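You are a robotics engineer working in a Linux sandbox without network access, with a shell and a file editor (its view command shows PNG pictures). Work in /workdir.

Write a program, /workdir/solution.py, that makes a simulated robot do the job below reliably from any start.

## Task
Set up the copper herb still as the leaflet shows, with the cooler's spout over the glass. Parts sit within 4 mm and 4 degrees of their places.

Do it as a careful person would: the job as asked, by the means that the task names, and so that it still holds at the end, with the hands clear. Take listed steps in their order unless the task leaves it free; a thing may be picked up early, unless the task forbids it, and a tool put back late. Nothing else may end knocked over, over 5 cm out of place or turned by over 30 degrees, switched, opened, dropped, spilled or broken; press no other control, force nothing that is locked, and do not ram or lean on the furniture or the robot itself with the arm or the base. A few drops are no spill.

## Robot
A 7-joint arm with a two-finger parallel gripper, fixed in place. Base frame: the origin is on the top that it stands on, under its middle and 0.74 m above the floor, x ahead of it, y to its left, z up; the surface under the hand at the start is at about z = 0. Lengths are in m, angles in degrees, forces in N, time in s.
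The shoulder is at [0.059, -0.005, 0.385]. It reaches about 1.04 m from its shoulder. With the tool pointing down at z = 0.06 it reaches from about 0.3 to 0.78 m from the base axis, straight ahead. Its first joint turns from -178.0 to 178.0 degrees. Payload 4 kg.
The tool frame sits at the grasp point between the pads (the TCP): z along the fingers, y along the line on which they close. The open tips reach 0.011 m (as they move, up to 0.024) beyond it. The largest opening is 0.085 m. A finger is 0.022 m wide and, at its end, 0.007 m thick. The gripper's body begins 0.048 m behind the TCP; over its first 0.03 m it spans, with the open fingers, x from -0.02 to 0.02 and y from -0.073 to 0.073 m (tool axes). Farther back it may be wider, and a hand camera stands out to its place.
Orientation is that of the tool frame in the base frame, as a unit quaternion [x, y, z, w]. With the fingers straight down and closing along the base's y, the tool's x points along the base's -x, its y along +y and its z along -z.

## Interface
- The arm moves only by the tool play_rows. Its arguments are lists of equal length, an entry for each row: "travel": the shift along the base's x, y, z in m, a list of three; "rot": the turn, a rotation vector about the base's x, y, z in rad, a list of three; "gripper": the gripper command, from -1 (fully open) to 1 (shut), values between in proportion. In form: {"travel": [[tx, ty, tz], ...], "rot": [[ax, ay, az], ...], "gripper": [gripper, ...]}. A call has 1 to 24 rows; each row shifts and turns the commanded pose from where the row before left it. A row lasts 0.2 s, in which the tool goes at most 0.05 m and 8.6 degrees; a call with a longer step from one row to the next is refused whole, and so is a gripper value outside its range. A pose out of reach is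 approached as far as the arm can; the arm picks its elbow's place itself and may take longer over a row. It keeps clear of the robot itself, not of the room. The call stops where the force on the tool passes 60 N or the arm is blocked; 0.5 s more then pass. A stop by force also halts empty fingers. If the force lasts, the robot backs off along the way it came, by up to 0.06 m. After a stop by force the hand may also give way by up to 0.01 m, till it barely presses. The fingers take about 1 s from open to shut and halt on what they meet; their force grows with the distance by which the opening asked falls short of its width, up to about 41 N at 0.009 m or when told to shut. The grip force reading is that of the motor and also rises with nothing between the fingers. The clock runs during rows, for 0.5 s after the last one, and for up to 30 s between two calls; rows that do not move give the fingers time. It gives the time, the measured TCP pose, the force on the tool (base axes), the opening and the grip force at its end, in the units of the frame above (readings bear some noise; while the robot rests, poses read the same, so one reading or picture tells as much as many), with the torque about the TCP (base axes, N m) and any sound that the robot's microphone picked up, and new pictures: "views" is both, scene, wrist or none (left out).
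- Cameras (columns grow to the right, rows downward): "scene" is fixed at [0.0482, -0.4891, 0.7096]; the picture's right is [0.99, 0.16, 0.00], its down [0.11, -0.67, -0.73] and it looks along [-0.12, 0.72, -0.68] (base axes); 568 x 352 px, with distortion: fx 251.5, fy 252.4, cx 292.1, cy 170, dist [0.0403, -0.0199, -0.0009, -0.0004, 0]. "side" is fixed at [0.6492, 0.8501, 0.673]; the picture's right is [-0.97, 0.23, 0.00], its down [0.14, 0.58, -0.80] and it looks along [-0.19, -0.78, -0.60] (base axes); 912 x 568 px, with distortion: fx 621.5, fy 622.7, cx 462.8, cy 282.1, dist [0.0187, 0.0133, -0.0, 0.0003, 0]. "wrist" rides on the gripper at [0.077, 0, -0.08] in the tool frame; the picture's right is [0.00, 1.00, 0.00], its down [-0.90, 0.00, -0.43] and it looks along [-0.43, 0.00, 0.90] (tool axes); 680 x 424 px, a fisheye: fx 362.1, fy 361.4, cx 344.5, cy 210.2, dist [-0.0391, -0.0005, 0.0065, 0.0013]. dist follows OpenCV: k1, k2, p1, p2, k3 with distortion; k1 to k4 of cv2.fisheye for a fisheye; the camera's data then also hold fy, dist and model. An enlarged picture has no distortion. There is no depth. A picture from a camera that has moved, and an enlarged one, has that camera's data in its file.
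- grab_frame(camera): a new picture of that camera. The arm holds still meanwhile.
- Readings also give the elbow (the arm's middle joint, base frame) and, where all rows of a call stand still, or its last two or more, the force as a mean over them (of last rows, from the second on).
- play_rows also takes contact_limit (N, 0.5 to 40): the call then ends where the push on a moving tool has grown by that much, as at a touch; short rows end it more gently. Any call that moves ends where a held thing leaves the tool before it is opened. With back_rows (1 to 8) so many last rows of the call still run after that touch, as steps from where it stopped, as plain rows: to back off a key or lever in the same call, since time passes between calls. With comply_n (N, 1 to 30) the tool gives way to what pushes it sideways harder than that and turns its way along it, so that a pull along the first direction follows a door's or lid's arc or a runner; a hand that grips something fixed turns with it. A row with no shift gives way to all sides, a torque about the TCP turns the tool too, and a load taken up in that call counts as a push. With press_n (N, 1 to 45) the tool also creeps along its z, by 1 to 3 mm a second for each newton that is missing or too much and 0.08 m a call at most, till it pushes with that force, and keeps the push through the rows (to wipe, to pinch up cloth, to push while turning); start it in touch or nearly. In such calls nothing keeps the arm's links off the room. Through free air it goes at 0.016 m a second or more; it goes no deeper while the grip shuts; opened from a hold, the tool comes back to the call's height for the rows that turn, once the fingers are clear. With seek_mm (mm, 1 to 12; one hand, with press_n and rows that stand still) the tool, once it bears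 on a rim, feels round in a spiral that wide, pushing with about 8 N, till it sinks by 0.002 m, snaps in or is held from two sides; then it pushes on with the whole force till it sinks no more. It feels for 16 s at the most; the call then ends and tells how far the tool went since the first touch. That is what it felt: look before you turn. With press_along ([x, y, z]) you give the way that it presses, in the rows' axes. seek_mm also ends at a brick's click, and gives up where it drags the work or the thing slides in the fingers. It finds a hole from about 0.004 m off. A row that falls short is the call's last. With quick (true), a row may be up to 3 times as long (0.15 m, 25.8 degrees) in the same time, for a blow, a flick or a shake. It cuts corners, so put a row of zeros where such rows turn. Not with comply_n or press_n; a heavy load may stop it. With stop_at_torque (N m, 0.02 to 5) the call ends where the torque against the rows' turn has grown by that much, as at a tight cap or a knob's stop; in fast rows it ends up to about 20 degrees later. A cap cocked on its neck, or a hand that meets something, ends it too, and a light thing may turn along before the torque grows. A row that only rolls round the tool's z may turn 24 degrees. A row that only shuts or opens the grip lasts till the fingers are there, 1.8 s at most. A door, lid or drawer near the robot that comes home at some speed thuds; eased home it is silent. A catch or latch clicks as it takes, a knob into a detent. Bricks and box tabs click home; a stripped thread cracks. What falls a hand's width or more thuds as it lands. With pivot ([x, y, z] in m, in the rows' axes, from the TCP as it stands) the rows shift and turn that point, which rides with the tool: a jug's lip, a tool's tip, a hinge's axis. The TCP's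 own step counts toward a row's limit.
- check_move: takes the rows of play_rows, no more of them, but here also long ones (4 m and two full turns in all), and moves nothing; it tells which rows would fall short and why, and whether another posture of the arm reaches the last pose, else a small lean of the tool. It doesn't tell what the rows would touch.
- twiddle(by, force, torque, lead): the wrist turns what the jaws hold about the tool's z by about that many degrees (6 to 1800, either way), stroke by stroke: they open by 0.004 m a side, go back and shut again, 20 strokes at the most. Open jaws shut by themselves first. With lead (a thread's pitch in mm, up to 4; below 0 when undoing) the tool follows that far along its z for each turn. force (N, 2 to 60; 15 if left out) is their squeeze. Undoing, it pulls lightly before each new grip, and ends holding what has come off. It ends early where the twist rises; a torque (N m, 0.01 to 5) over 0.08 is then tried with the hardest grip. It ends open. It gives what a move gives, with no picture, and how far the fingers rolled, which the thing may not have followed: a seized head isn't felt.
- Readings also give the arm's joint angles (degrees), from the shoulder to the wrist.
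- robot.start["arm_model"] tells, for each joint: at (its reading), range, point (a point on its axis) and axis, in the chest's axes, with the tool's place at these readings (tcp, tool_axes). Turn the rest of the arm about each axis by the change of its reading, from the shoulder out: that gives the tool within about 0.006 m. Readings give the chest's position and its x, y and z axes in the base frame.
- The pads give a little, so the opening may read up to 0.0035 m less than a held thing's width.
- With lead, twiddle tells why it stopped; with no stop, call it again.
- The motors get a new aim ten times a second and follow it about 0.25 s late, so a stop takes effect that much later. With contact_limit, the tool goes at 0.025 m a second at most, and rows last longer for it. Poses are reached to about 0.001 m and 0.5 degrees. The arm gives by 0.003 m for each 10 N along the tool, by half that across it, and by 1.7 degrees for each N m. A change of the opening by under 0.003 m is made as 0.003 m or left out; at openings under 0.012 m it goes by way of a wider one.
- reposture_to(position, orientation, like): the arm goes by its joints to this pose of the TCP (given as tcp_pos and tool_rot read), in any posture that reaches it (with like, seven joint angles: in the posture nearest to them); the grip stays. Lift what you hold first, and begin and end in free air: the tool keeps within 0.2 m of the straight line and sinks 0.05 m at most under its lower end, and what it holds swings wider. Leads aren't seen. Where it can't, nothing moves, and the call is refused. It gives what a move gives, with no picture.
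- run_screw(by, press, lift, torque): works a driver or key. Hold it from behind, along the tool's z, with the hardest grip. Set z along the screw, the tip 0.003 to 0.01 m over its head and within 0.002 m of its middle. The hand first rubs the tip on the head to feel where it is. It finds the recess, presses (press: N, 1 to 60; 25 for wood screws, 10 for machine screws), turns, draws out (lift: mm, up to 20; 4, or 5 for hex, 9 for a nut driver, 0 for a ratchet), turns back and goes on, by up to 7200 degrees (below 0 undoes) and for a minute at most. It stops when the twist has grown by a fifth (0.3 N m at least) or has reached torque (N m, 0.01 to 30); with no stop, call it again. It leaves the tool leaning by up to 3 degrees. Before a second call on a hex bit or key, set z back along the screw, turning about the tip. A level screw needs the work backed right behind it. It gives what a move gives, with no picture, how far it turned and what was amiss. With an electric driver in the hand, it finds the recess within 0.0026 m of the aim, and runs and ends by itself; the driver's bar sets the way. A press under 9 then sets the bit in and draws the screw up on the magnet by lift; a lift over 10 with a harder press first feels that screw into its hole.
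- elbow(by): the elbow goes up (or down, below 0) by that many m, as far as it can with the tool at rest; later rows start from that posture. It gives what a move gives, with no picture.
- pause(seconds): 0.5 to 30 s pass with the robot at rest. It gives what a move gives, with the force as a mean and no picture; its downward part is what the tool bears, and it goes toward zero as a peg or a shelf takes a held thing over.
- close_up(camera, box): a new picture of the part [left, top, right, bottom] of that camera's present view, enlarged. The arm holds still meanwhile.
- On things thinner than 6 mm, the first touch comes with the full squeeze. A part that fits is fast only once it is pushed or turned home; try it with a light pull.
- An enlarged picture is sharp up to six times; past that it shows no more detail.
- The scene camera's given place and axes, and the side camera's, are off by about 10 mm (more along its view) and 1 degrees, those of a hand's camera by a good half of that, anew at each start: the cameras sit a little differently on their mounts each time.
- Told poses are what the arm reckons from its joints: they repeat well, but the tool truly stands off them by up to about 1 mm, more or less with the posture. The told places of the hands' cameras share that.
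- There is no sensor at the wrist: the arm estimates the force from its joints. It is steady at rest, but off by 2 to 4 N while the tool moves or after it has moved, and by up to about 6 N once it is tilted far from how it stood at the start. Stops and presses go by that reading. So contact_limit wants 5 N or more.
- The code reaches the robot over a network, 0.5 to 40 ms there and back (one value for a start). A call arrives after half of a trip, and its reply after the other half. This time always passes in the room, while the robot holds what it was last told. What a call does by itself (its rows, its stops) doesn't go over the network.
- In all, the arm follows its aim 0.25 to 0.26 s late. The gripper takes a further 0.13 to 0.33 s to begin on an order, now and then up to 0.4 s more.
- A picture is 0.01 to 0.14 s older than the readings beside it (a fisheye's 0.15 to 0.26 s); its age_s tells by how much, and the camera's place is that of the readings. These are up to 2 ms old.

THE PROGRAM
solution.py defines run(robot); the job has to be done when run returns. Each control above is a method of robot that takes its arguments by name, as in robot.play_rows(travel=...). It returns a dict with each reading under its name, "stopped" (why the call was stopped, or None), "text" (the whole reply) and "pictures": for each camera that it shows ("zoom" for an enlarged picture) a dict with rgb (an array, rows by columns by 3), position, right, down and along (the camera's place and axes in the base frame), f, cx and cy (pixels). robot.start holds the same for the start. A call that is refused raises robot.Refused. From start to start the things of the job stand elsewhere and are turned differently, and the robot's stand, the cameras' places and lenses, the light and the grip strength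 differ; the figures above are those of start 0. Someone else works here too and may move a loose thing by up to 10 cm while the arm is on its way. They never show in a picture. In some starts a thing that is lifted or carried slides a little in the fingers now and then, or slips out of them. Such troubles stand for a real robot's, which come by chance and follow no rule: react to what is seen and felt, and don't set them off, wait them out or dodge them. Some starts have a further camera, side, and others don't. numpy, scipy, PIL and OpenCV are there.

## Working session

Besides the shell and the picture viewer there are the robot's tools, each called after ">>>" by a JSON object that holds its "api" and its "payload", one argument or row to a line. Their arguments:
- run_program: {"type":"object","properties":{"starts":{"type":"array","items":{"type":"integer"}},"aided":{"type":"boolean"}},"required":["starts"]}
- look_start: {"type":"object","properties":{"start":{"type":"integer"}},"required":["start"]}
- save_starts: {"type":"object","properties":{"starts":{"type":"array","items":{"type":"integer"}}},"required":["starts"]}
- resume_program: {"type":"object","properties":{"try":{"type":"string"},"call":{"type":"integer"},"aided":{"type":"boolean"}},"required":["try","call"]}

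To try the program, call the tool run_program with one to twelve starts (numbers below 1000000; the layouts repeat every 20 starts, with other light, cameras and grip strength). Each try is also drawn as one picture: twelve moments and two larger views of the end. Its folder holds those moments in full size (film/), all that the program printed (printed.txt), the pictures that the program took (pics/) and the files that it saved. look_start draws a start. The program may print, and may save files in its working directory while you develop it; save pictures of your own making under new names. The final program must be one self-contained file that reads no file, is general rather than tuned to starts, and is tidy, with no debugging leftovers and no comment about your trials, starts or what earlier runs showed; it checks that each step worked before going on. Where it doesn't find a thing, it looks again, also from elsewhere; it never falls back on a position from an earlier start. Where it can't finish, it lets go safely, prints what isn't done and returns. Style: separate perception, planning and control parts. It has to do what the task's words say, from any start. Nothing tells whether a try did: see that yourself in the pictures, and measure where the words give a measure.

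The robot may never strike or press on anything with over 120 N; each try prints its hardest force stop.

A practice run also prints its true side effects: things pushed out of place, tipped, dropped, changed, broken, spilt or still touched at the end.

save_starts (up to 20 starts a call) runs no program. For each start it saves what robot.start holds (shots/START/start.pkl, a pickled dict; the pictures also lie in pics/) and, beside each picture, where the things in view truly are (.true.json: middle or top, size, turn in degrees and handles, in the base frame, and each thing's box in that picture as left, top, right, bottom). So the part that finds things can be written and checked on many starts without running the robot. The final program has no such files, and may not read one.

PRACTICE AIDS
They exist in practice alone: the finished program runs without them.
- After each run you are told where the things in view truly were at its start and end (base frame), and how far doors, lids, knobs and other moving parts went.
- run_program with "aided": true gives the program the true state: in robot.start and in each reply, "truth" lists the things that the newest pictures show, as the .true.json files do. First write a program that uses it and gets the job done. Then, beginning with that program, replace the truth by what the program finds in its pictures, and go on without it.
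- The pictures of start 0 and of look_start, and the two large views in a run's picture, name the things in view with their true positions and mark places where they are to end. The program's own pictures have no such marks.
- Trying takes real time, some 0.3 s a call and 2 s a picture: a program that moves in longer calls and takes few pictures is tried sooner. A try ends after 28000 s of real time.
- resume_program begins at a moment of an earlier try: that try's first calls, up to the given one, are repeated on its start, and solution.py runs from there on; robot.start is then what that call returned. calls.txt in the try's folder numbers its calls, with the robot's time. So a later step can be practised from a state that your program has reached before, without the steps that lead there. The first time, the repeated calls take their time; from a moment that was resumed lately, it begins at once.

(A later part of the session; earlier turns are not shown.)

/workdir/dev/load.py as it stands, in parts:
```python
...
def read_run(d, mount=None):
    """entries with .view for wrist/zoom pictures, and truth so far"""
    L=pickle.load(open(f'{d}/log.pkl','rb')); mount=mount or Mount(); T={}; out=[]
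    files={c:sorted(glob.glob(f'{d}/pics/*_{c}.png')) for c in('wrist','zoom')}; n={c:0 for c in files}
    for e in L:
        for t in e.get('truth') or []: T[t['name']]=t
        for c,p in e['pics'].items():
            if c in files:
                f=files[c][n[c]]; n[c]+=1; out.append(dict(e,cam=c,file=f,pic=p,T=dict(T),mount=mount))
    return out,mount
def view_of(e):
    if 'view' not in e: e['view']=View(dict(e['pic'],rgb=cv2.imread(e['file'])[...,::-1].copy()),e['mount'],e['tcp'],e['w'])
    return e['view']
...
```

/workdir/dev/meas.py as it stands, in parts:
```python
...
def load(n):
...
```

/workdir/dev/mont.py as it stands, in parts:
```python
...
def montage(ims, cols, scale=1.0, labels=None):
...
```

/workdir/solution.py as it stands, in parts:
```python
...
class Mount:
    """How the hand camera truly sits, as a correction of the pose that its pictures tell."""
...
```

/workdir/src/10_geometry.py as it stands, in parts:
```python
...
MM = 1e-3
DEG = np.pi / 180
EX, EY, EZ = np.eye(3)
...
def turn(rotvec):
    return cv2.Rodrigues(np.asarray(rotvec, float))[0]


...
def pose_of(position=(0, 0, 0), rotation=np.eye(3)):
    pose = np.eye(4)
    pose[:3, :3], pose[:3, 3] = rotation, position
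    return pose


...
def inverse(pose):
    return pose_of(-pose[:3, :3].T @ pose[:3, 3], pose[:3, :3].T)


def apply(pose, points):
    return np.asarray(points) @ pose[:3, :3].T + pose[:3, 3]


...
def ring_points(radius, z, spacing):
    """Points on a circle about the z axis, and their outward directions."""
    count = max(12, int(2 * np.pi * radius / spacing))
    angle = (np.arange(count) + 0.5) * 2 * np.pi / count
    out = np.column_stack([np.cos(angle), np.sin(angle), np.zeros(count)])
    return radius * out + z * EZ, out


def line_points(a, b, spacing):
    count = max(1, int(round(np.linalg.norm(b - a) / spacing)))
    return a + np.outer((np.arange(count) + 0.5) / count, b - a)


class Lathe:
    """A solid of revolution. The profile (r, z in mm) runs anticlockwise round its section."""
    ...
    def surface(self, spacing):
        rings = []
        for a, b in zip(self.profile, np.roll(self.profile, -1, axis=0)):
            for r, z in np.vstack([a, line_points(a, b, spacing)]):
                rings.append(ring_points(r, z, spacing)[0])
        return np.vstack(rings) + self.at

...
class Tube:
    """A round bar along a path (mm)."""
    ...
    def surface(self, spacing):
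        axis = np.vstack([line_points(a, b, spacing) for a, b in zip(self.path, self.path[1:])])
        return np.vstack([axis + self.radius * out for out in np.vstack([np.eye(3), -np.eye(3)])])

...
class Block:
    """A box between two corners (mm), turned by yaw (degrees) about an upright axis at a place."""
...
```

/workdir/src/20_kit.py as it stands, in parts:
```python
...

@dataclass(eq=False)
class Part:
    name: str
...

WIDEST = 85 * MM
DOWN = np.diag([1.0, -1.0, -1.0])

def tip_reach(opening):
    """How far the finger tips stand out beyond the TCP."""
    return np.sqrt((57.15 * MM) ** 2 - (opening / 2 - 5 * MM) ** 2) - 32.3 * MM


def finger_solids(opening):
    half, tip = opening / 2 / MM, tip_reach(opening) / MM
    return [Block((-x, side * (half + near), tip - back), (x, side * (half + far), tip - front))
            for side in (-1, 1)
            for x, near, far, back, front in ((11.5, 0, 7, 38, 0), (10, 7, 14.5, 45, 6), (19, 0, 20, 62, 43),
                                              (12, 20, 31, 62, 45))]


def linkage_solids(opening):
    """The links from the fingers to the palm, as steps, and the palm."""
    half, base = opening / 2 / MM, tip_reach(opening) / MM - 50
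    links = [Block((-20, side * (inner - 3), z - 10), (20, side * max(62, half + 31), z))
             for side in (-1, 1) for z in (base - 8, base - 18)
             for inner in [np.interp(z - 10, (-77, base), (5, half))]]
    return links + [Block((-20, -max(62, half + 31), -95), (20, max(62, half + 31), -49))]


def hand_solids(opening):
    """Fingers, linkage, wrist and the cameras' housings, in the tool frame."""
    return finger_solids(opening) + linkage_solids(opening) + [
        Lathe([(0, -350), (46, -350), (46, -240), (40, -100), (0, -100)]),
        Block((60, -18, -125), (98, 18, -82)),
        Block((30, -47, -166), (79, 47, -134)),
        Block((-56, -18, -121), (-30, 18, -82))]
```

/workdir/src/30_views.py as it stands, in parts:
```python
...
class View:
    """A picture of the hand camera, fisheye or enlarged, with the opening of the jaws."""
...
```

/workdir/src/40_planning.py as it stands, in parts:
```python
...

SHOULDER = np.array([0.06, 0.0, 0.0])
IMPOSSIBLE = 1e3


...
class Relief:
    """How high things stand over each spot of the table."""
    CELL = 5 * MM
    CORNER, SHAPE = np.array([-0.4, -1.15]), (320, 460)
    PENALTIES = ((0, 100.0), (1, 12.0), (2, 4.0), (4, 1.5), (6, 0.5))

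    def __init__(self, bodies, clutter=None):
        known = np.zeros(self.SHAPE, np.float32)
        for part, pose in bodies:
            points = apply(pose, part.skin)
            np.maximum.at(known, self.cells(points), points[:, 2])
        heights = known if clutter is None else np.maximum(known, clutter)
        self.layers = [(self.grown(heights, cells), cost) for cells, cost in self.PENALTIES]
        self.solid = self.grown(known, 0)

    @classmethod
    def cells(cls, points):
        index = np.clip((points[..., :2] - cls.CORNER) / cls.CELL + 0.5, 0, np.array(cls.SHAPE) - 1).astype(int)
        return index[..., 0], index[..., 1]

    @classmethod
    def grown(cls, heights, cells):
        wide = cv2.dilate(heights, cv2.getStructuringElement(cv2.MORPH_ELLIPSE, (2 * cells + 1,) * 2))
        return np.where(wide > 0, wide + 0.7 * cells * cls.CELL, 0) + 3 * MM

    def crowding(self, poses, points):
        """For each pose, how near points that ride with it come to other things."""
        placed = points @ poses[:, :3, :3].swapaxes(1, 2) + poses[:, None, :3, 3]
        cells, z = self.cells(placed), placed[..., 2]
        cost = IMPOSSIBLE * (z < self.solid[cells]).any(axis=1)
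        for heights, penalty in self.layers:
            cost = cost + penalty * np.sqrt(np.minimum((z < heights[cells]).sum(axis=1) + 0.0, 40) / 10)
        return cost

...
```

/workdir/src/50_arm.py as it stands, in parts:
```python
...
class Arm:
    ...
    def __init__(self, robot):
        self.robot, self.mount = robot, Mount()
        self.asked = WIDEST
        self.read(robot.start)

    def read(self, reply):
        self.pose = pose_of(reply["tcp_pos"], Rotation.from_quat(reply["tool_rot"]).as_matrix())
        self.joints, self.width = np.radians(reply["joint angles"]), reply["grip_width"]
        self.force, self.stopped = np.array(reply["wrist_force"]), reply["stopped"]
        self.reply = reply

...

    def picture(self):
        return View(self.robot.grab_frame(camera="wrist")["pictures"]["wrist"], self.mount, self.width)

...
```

View /workdir/v/b.jpg

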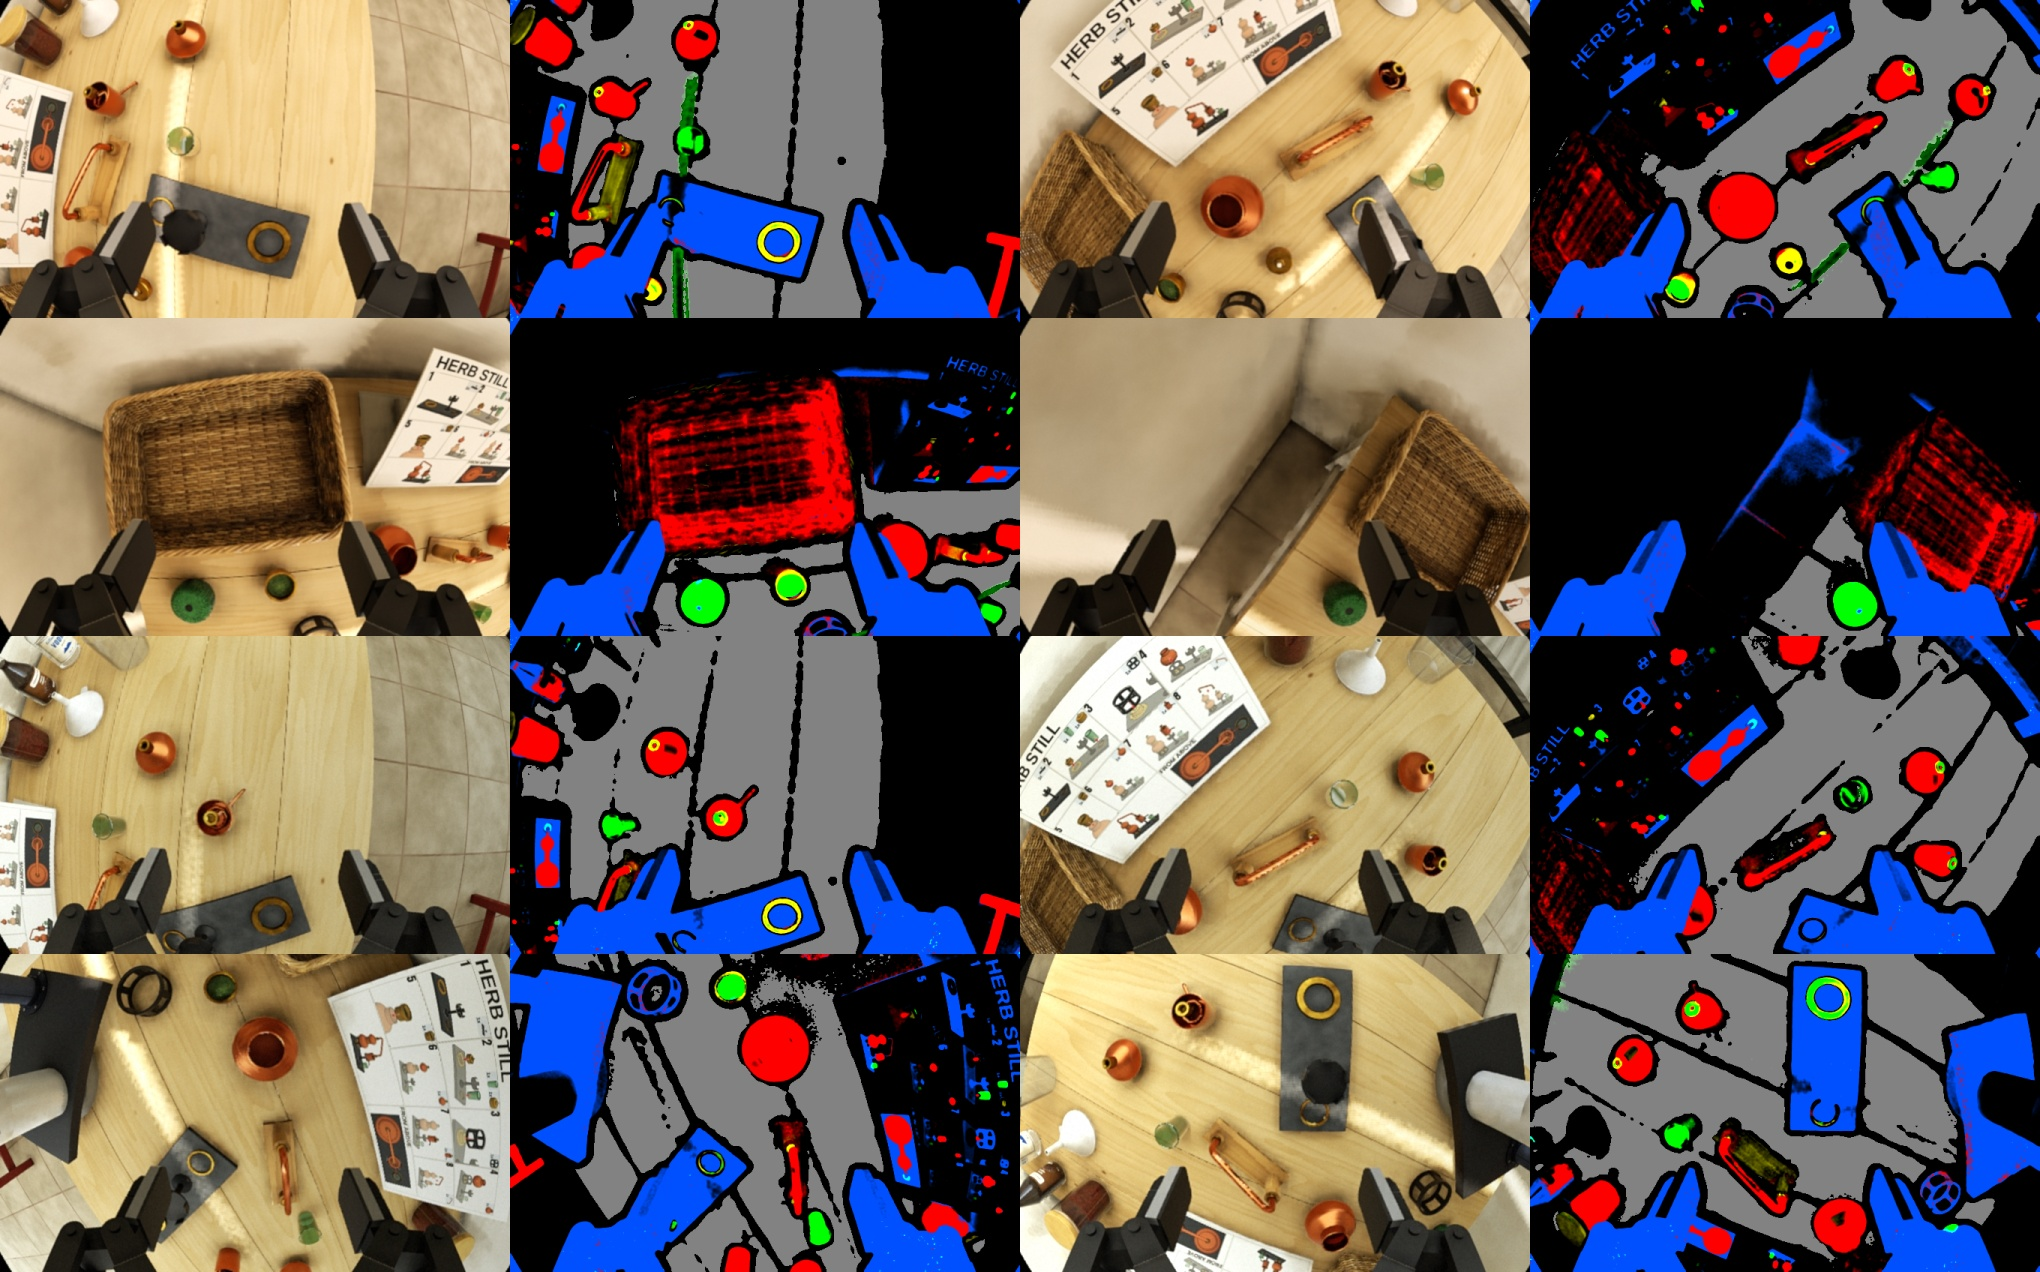

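View /workdir/v/a.jpg

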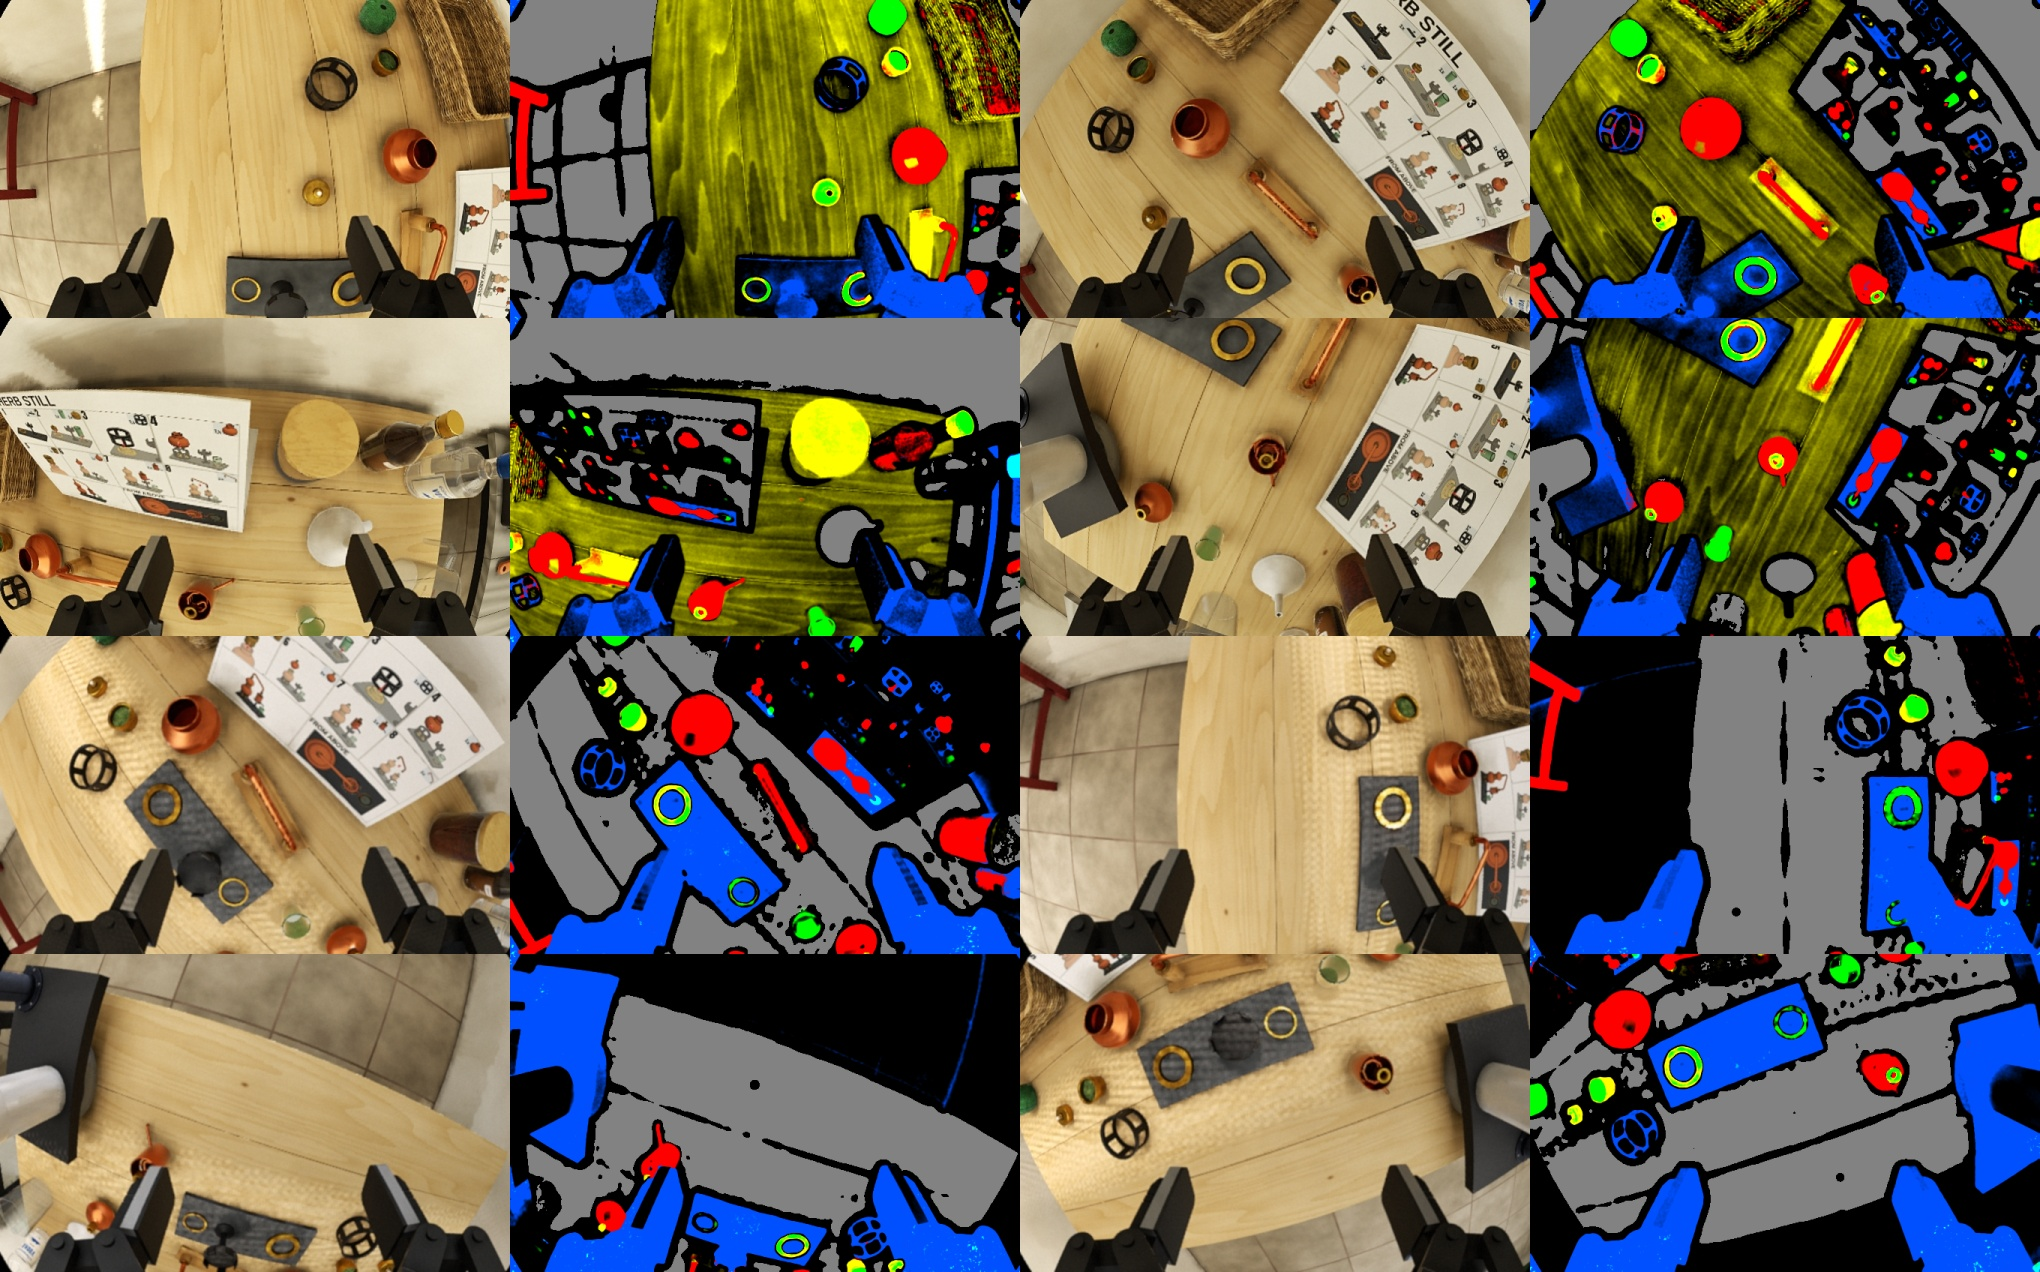

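```bash
cd /workdir
mv src/31_calibration.py dev/old_sift.py
python - <<'EOF'
s=open('src/20_kit.py').read()
a=s.index('@dataclass(eq=False)\nclass Part'); b=s.index('WIDEST = 85')
s=s[:a]+'''COPPER, BRASS, GREEN, IRON = range(4)


@dataclass(eq=False)
class Part:
    name: str
    solids: list
    marks: tuple = ()        # (material, points that show it from most sides), the main material first
    width: float = 0.0       # of the stretch that the pads hold
    hold: tuple = (0, 0, 0)  # the point between the pads
    floor: float = 0.0       # the pads stay above this height
    round: bool = True       # its turn about z doesn't matter

    def __post_init__(self):
        self.width, self.floor, self.hold = self.width * MM, self.floor * MM, np.array(self.hold) * MM
        self.skin = np.vstack([solid.surface(4 * MM) for solid in self.solids])
        self.centre = (self.skin.min(axis=0) + self.skin.max(axis=0)) / 2
        self.radius = np.linalg.norm(self.skin - self.centre, axis=1).max()


def rings(*circles, x=0):
    return np.vstack([ring_points(r * MM, z * MM, 10 * MM)[0] for r, z in circles]) + x * MM * EX


def along(path):
    path = np.array(path) * MM
    return np.vstack([line_points(a, b, 5 * MM) for a, b in zip(path, path[1:])])


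CRADLE_X, GLASS_X = 135, 202
PIPE_PATH = [(-67.5, 0, 82), (-67.5, 0, 112), (-66, 0, 117.5), (-62, 0, 121.8), (-57.5, 0, 123.7), (-53, 0, 123.5),
             (54, 0, 85.5), (61, 0, 81.7), (65.8, 0, 75.5), (67.5, 0, 68), (67.5, 0, 33)]
SPOUT_PATH = [(30, 0, 19), (63.5, 0, 14.7), (67, 0, 11.5), (67, 0, 5)]
SPIGOT = [(0, 0), (3, 0), (4, 2), (4, 12), (9, 12), (9, 15), (0, 15)]

BASE = Part("still base", [
    Block((-60, -62, 0), (240, 62, 15)),
    Lathe([(24.9, 15), (39.3, 15), (39.3, 19.6), (37.4, 23), (26.7, 23), (24.9, 19.6)], creases=(0, 1, 3, 4)),
    Lathe([(21.3, 15), (26.1, 15), (26.1, 21), (22.8, 21), (21.3, 19.5)], (GLASS_X, 0, 0), creases=(0, 1, 2, 3)),
    Lathe([(0, 15), (22, 15), (22, 19), (6.8, 27), (6.8, 96.4), (33.6, 96.4), (33.6, 100.4), (0, 100.4)],
          (CRADLE_X, 0, 0)),
    *(Block((30.5, -10, 100.4), (33.5, 10, 116), yaw, (CRADLE_X, 0, 0), edges=False)
      for yaw in (-115, -45, 45, 115, 180))],
    [(IRON, along([(-53, -55, 15), (233, -55, 15), (233, 55, 15), (-53, 55, 15), (-53, -55, 15)])[::3]),
     (BRASS, rings((32, 23)))], round=False)
BURNER = Part("spirit burner", [
    Lathe([(0, 0), (23.9, 0), (24, 22), (22.1, 24), (9, 25), (9, 31), (8, 32), (4, 33), (4, 39.5), (0, 40)],
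          creases=(1, 2, 3, 4))],
    [(BRASS, rings((20, 8), (20, 20), (13, 22)))], width=48, hold=(0, 0, 16), floor=9.5)
GLASS = Part("glass", [
    Lathe([(0, 0), (19.4, 0), (24, 68), (21.5, 68), (17.8, 7.8), (0, 7.8)], creases=(1, 2, 3, 4), clear=True)],
    [(GREEN, rings((8, 6), (15, 6), (17, 22), (18, 38), (19, 54)))], width=48, hold=(0, 0, 63), floor=30)
STAND = Part("pot stand", [
    Lathe([(40.2, 0), (44.7, 0), (44.7, 11.7), (40.2, 11.7)], creases=(0, 1, 2, 3)),
    Lathe([(40.2, 46), (44.7, 46), (44.7, 58), (41.1, 58), (40.2, 57)], creases=(0, 1, 2, 3))],
    [(IRON, rings((42.5, 6), (42.5, 52)))], width=6, hold=(0, 41.7, 52), floor=30)
POT = Part("pot", [
    Lathe([(0, 0), (38.5, 0), (47.3, 6.7), (55.4, 26), (52.5, 47.4), (49, 54), (28.1, 72), (28.1, 94), (25.5, 94),
           (25.5, 60), (0, 60)], creases=(6, 7, 8))],
    [(COPPER, rings((42, 12), (51, 28), (47, 47), (24, 70), (24, 90)))], width=56, hold=(0, 0, 84), floor=73)
BASKET = Part("herb basket", [
    Lathe([(0, 0), (22.7, 0), (23.9, 1.6), (24.6, 28), (28.2, 28), (28.2, 43), (24.7, 43), (23.7, 41.8), (23.7, 28),
           (0, 28)], creases=(4, 5, 6, 7))],
    [(BRASS, rings((26, 32), (26, 41))), (GREEN, rings((6, 34), (14, 34)))], width=56, hold=(0, 0, 36), floor=30)
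DOME = Part("dome", [
    Lathe([(0, 0), (21.7, 0), (22.2, 6), (29.5, 9), (39.4, 23.3), (40.9, 32.3), (35.8, 46), (31.8, 51.2), (10.5, 66),
           (10.5, 88), (7.1, 88), (5.1, 86), (5.1, 74), (0, 74)], creases=(8, 9, 10, 11))],
    [(COPPER, rings((24, 12), (37, 29), (31, 45), (16, 54))), (BRASS, rings((8, 84)))],
    width=21, hold=(0, 0, 78), floor=68)
COOLER = Part("cooler", [
    Lathe([(0, 0), (29, 0), (29, 75), (27, 75), (27, 3), (0, 3)], creases=(1, 2, 3)),
    Lathe([(0, 88), (10.5, 88), (10.5, 105), (7.1, 105), (5.1, 103), (5.1, 91), (0, 91)], creases=(1, 2, 3, 4)),
    Tube(SPOUT_PATH, 2.8)],
    [(COPPER, rings((25, 6), (25, 38), (25, 70))), (BRASS, rings((8, 101))), (COPPER, along(SPOUT_PATH)[2:])],
    width=58, hold=(0, 0, 66), floor=40, round=False)
PIPE = Part("pipe", [
    Tube(PIPE_PATH, 6), Lathe(SPIGOT, (-67.5, 0, 67), creases=(4, 5)), Lathe(SPIGOT, (67.5, 0, 18), creases=(4, 5))],
    [(COPPER, along(PIPE_PATH))], width=12, hold=(0, 0, 104.6), round=False)
REST = Part("pipe rest", [
    Block((-90, -28, 0), (90, 28, 10)),
    Lathe([(0, 10), (13.5, 10), (13.5, 79), (0, 79)], (-67.5, 0, 0)),
    Lathe([(0, 10), (13.5, 10), (13.5, 30), (0, 30)], (67.5, 0, 0))], round=False)
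PEDESTAL = Part("robot's pedestal", [
    Block((-90, -130, 0), (120, 216, 100)),
    Lathe([(0, 100), (50, 100), (50, 440), (0, 440)], (60, 0, 0)),
    Lathe([(0, 100), (35, 100), (35, 900), (0, 900)], (-60, 170, 0))])

'''+s[b:]
a=s.index('def linkage_solids'); b=s.index('        Lathe([(0, -350)')
s=s[:a]+'''def linkage_solids(opening):
    """The links from the fingers to the palm, as steps."""
    half, base = opening / 2 / MM, tip_reach(opening) / MM - 50
    return [Block((-20, side * (inner - 3), z - 10), (20, side * max(62, half + 31), z))
            for side in (-1, 1) for z in (base - 8, base - 18)
            for inner in [np.interp(z - 10, (-77, base), (5, half))]]


def hand_solids(opening):
    """Fingers, linkage, palm, wrist and the cameras' housings, in the tool frame."""
    span = max(62, opening / 2 / MM + 31)
    return finger_solids(opening) + linkage_solids(opening) + [
        Block((-20, -span, -95), (20, span, -49)),
'''+s[b:]
open('src/20_kit.py','w').write(s)
EOF
cat > dev/t_mask.py <<'EOF'
exec(open('/workdir/dev/load.py').read())
E,m=read_run('runs/009_start3'); m.pose=np.load('runs/009_start3/true.npy'); ims=[]
for e in [E[2]]+[e for e in E if e['tag'] in('above swan neck pipe','above pipe','above pot stand','above cooler','above dome','above spirit burner','above glass','open pot stand')]:
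    v=view_of(e); im=(255*(v.rgb[...,::-1]/255.)**0.6).astype(np.uint8).copy(); c,_=cv2.findContours(255-v.open_mask,cv2.RETR_LIST,cv2.CHAIN_APPROX_NONE); cv2.drawContours(im,c,-1,(255,0,0),2); ims.append(im)
cv2.imwrite('v/a.jpg',montage(ims,4,0.7))
EOF
python dev/t_mask.py
```

```text
(no output)
```

View /workdir/v/a.jpg

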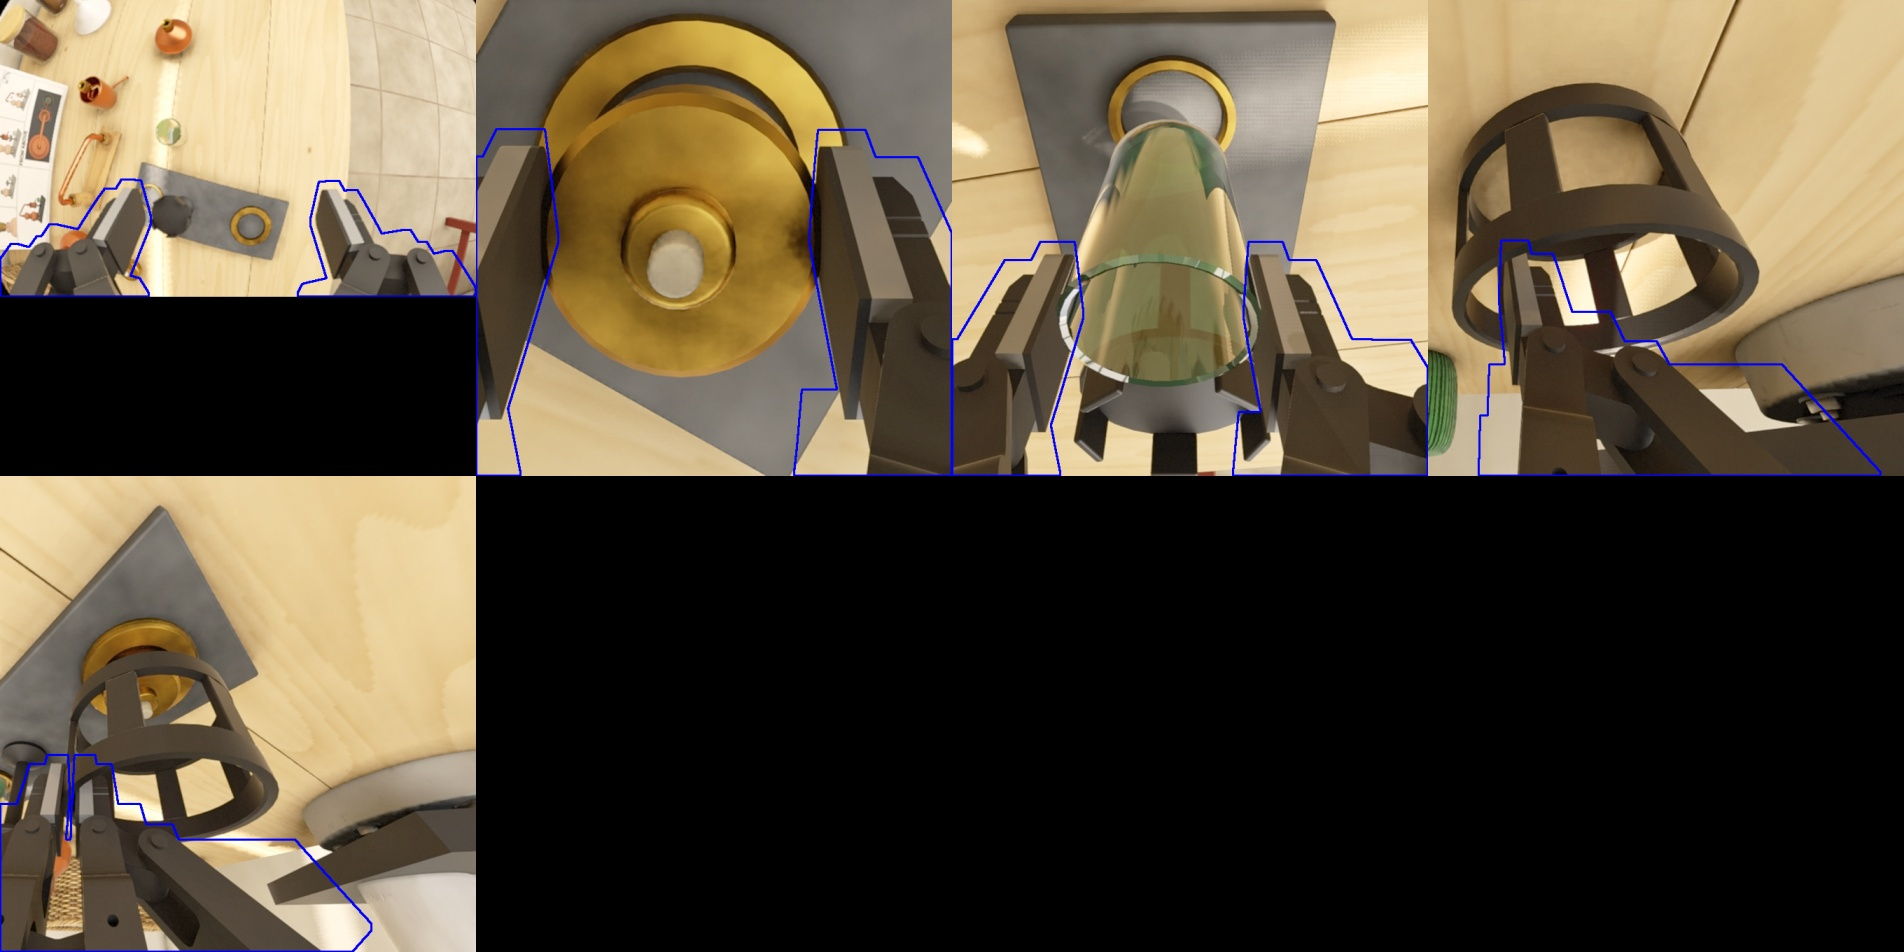

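```bash
cd /workdir && cat > src/30_views.py <<'EOF'


# ======================================================================================
# Perception: pictures and their colours
# ======================================================================================

def ramp(x, low, high):
    return np.clip((x - low) / (high - low), 0, 1)


def disc(radius):
    return cv2.getStructuringElement(cv2.MORPH_ELLIPSE, (2 * radius + 1,) * 2)


def hues_of(rgb):
    """Redness, goldenness and lightness, mixed so that shade changes the first two little."""
    r, g, b = cv2.split(np.log(cv2.GaussianBlur(rgb.astype(np.float32), (0, 0), 0.8) + 10))
    light = (r + g + b) / 3
    return np.dstack([r - g - 0.35 * (g - b), g - b + 0.3 * (light - 5), light])


def roughness_of(light):
    return cv2.GaussianBlur(np.abs(light - cv2.GaussianBlur(light, (0, 0), 2.5)), (0, 0), 3)


class Camera:
    """The hand camera: how it truly sits in the tool frame, and the hues in which it shows wood."""
    PITCH = np.arcsin(0.43)
    NOMINAL = pose_of((0.0768, 0, -0.08), np.column_stack([
        EY, (-np.cos(PITCH), 0, -np.sin(PITCH)), (-np.sin(PITCH), 0, np.cos(PITCH))]))
    TOLERANCE = np.array([6 * MM] * 3 + [0.6 * DEG] * 3)

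    def __init__(self, table_picture):
        self.pose = self.NOMINAL
        hues = hues_of(table_picture)
        smooth = hues[(roughness_of(hues[..., 2]) < 0.03) & (np.abs(hues[..., 0]) < 0.12) & (hues[..., 2] > 4.2)]
        gold = np.percentile(smooth[:, 1], 90)
        for _ in range(5):
            self.wood = np.median(smooth[np.abs(smooth[:, 1] - gold) < 0.06], axis=0)
            gold = self.wood[1]

    def adjust(self, step):
        self.pose = self.pose @ pose_of(step[:3], turn(step[3:]))


class View:
    """A picture of the hand camera, fisheye or enlarged, with the hand as it stood."""

    def __init__(self, picture, camera, tcp, opening):
        self.rgb, self.camera, self.opening = picture["rgb"], camera, opening
        axes = Rotation.from_matrix(np.column_stack([picture[name] for name in ("right", "down", "along")]))
        self.tool = pose_of(tcp, axes.as_matrix() @ Camera.NOMINAL[:3, :3].T)
        self.focal = np.array([picture["f"], picture.get("fy", picture["f"])])
        self.middle = np.array([picture["cx"], picture["cy"]])
        self.bend = np.array(picture["dist"]) if picture.get("model") == "fisheye" else None
        self.size = np.array(self.rgb.shape[1::-1])
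        self.masks = {}

    @property
    def pose(self):
        return self.tool @ self.camera.pose

    @property
    def eye(self):
        return self.pose[:3, 3]

    def project(self, points, pose=None):
        p = apply(inverse(self.pose if pose is None else pose), points)
        if self.bend is None:
            scale = 1 / np.maximum(p[..., 2], 1e-3)
        else:
            radius = np.maximum(np.hypot(p[..., 0], p[..., 1]), 1e-9)
            angle = np.minimum(np.arctan2(radius, p[..., 2]), 1.3)
            scale = angle * np.polyval(np.r_[self.bend[::-1], 1], angle ** 2) / radius
        return p[..., :2] * scale[..., None] * self.focal + self.middle

    def silhouette(self, bodies):
        """Where the bodies, a list of (solids, pose), stand in the picture; hollows count as filled."""
        mask = np.zeros(self.rgb.shape[:2], np.uint8)
        for solids, pose in bodies:
            for solid in solids:
                pixels = self.project(apply(pose, solid.surface(10 * MM)))
                cv2.fillConvexPoly(mask, cv2.convexHull(np.round(pixels).astype(np.int32)), 1)
        return mask

    @property
    def open_mask(self):
        """Where the picture shows the world and not the hand or the lens's rim."""
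        key = np.round(self.camera.pose / (2 * MM))[:3, 3].tobytes()
        if key not in self.masks:
            mask = 1 - self.silhouette([(finger_solids(self.opening) + linkage_solids(self.opening), self.tool)])
            if self.bend is not None:
                mask &= cv2.circle(np.zeros_like(mask), self.middle.astype(int), int(self.focal[0]), 1, -1)
            self.masks = {key: cv2.erode(mask, disc(4), borderValue=0)}
        return self.masks[key]

    def read(self, image, pixels):
        """An image's values at the pixels; those beyond it read as its border."""
        index = np.clip(np.round(pixels), 0, self.size - 1).astype(int)
        return image[index[..., 1], index[..., 0]]

    def shows(self, points):
        return self.read(self.open_mask, self.project(points)) > 0

    @functools.cached_property
    def tones(self):
        """The colours on a scale on which edges in shadow count like edges in the light."""
        return cv2.GaussianBlur(np.log(self.rgb.astype(np.float32) + 30), (0, 0), 0.7)

    @functools.cached_property
    def materials(self):
        """How much each pixel looks like copper, brass, green and iron."""
        red, gold, light = cv2.split(hues_of(self.rgb) - self.camera.wood)
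        yellow = gold - 0.3 * light
        copper = ramp(red + 0.06 * np.minimum(light, 0), 0.09, 0.2)
        green = ramp(-red - 0.35 * np.maximum(yellow, 0) + 0.25 * np.minimum(yellow, 0), 0.0, 0.09)
        green *= ramp(-red, 0.04, 0.1)
        brass = ramp(gold, 0.15, 0.35) * (1 - copper) * (1 - green)
        iron = ramp(-gold, 0.27, 0.4) * ramp(-light, 0.0, 0.35) * (1 - copper)
        return np.dstack([copper, brass, green, iron])

    @functools.cached_property
    def bare(self):
        """Where the picture shows the bare table."""
        red, gold, light = cv2.split(hues_of(self.rgb) - self.camera.wood)
        wood = (np.abs(red) < 0.08) & (np.abs(gold) < 0.13) & (light > -1.2) & (roughness_of(light) < 0.035)
        return cv2.morphologyEx(wood.astype(np.uint8), cv2.MORPH_OPEN, disc(3))
EOF
cat > src/32_maps.py <<'EOF'


# ======================================================================================
# Perception: maps of the table from several pictures
# ======================================================================================

class Grid:
    """Square cells over the table; rows run along x and columns along y."""
    CELL, CORNER, SHAPE = 5 * MM, np.array([-0.4, -1.15]), (320, 460)

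    @classmethod
    def cells(cls, points):
        index = np.clip((points[..., :2] - cls.CORNER) / cls.CELL + 0.5, 0, np.array(cls.SHAPE) - 1).astype(int)
        return index[..., 0], index[..., 1]

    @classmethod
    @functools.lru_cache(maxsize=None)
    def centres(cls, merge=1):
        ticks = [(np.arange(count // merge) + 0.5) * merge - 0.5 for count in cls.SHAPE]
        flat = np.stack(np.meshgrid(*ticks, indexing="ij"), axis=-1) * cls.CELL + cls.CORNER
        return np.dstack([flat, np.zeros(flat.shape[:2])])

    @classmethod
    def laid_flat(cls, view, image, z):
        """An image of a view as it falls on the level plane at a height."""
        pixels = cv2.resize(view.project(cls.centres(4) + z * EZ).astype(np.float32), cls.SHAPE[::-1])
        return cv2.remap(image, pixels, None, cv2.INTER_LINEAR)

    @classmethod
    def heights(cls, bodies):
        """How high the bodies, a list of (part, pose), stand over each cell."""
        heights = np.zeros(cls.SHAPE, np.float32)
        for part, pose in bodies:
            points = apply(pose, part.skin)
            np.maximum.at(heights, cls.cells(points), points[:, 2])
        return heights


def table_top(views):
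    """The cells of the table that the robot stands on, as far as the views show it."""
    wood = sum(Grid.laid_flat(view, view.bare & view.open_mask, 0) for view in views) > 0
    wood = cv2.morphologyEx(wood.astype(np.uint8), cv2.MORPH_CLOSE, disc(3))
    wood = cv2.morphologyEx(wood, cv2.MORPH_OPEN, disc(4))
    _, labels, stats, _ = cv2.connectedComponentsWithStats(wood)
    top = np.zeros(Grid.SHAPE, np.uint8)
    if len(stats) > 1:
        largest = (labels == 1 + stats[1:, cv2.CC_STAT_AREA].argmax()).astype(np.uint8)
        robot = np.int32([[Grid.cells(SHOULDER)[::-1]]])
        cv2.fillConvexPoly(top, cv2.convexHull(np.vstack([cv2.findNonZero(largest), robot])), 1)
    return top
EOF
python - <<'EOF'
s=open('src/40_planning.py').read()
s=s.replace('Mount.','Camera.').replace("SHOULDER = np.array([0.06, 0.0, 0.0])\n","")
a=s.index('    CELL = 5 * MM\n    CORNER'); b=s.index('    def crowding')
s=s[:a]+'''    PENALTIES = ((0, 100.0), (1, 12.0), (2, 4.0), (4, 1.5), (6, 0.5))

    def __init__(self, bodies, clutter=None):
        known = Grid.heights(bodies)
        heights = known if clutter is None else np.maximum(known, clutter)
        self.layers = [(self.grown(heights, cells), cost) for cells, cost in self.PENALTIES]
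        self.solid = self.grown(known, 0)

    @staticmethod
    def grown(heights, cells):
        wide = cv2.dilate(heights, disc(cells))
        return np.where(wide > 0, wide + 0.7 * cells * Grid.CELL, 0) + 3 * MM

'''+s[b:]
s=s.replace('self.cells(','Grid.cells(')
open('src/40_planning.py','w').write(s)
s=open('src/20_kit.py').read()
s=s.replace("WIDEST = 85 * MM\n","SHOULDER = np.array([0.06, 0.0, 0.0])\nWIDEST = 85 * MM\n")
open('src/20_kit.py','w').write(s)
s=open('src/50_arm.py').read()
s=s.replace("self.robot, self.mount = robot, Mount()\n        self.asked = WIDEST\n        self.read(robot.start)\n",
"""self.robot, self.asked = robot, WIDEST
        self.read(robot.start)
        picture = robot.start["pictures"]["wrist"]
        self.camera = Camera(picture["rgb"])
        self.first_view = self.view_of(picture)
""")
s=s[:s.index('    def picture(self):')]+'''    def settle(self):
        """Lets the arm come to rest, since a picture is older than the readings beside it."""
        self.read(self.robot.pause(seconds=0.5))

    def view_of(self, picture):
        return View(picture, self.camera, self.pose[:3, 3], self.width)

    def picture(self):
        self.settle()
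        return self.view_of(self.robot.grab_frame(camera="wrist")["pictures"]["wrist"])

    def close_up(self, points):
        """An enlarged picture that takes in the points."""
        self.settle()
        size = self.first_view.size
        pixels = np.clip(self.first_view.project(points, self.pose @ self.camera.pose), 0, size)
        middle, half = (pixels.min(axis=0) + pixels.max(axis=0)) / 2, max(np.ptp(pixels, axis=0).max() / 2 + 20, 57)
        box = np.r_[np.maximum(middle - half, 0), np.minimum(middle + half, size)]
        return self.view_of(self.robot.close_up(camera="wrist", box=[int(side) for side in box])["pictures"]["zoom"])
'''
open('src/50_arm.py','w').write(s)
s=open('dev/load.py').read()
s=s.replace("mount=mount or Mount();","mount=mount or Camera(cv2.imread(f'{d}/pics/000_wrist.png')[...,::-1]);")
open('dev/load.py','w').write(s)
EOF
cat > dev/t_cls.py <<'EOF'
exec(open('/workdir/dev/load.py').read())
ims=[]
for s in range(20):
    st=pickle.load(open(f'shots/{s}/start.pkl','rb')); p=st['pictures']['wrist']; c=Camera(p['rgb']); v=View(p,c,st['tcp_pos'],0.085); print(s,c.wood,st['tcp_pos'])
    im=v.materials@np.array(((0,0,255),(0,255,255),(0,255,0),(255,80,0)))+v.bare[...,None]*130
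    ims+=[v.rgb[...,::-1],(im.clip(0,255)*(0.4+0.6*v.open_mask[...,None])).astype(np.uint8)]
cv2.imwrite('v/a.jpg',montage(ims,6,0.48))
EOF
python dev/t_cls.py
```

```text
0 [-0.01  0.51  5.04] [0.5226, 0.1497, 0.3407]
1 [-0.02  0.53  5.06] [0.5044, -0.032, 0.3124]
2 [0.   0.37 5.12] [0.232, -0.4043, 0.3416]
3 [0.02 0.48 5.19] [0.5234, -0.1457, 0.3127]
4 [-0.01  0.47  5.15] [0.4224, 0.2747, 0.3037]
5 [-0.04  0.48  5.28] [0.4028, 0.3653, 0.3146]
6 [0.04 0.45 5.23] [0.3914, 0.2656, 0.3207]
7 [-0.03  0.46  5.2 ] [0.5379, -0.0798, 0.3609]
8 [-0.04  0.38  5.18] [0.3805, -0.3711, 0.3557]
9 [-0.01  0.44  5.23] [0.3811, 0.3887, 0.3214]
10 [0.01 0.37 5.18] [0.501, 0.2103, 0.2892]
11 [0.02 0.41 5.08] [0.5326, -0.1103, 0.2829]
12 [-0.01  0.49  5.08] [0.3808, 0.2397, 0.3303]
13 [-0.02  0.44  5.3 ] [0.3762, -0.282, 0.3146]
14 [0.03 0.45 5.08] [0.259, -0.4502, 0.2578]
15 [-0.05  0.34  5.04] [0.3904, 0.2461, 0.2873]
16 [-0.01  0.41  5.06] [0.2711, 0.4234, 0.271]
17 [0.01 0.49 5.09] [0.281, 0.3322, 0.2706]
18 [0.01 0.36 5.06] [0.5272, 0.1714, 0.2811]
19 [0.02 0.42 5.15] [0.3804, -0.2875, 0.3069]
```

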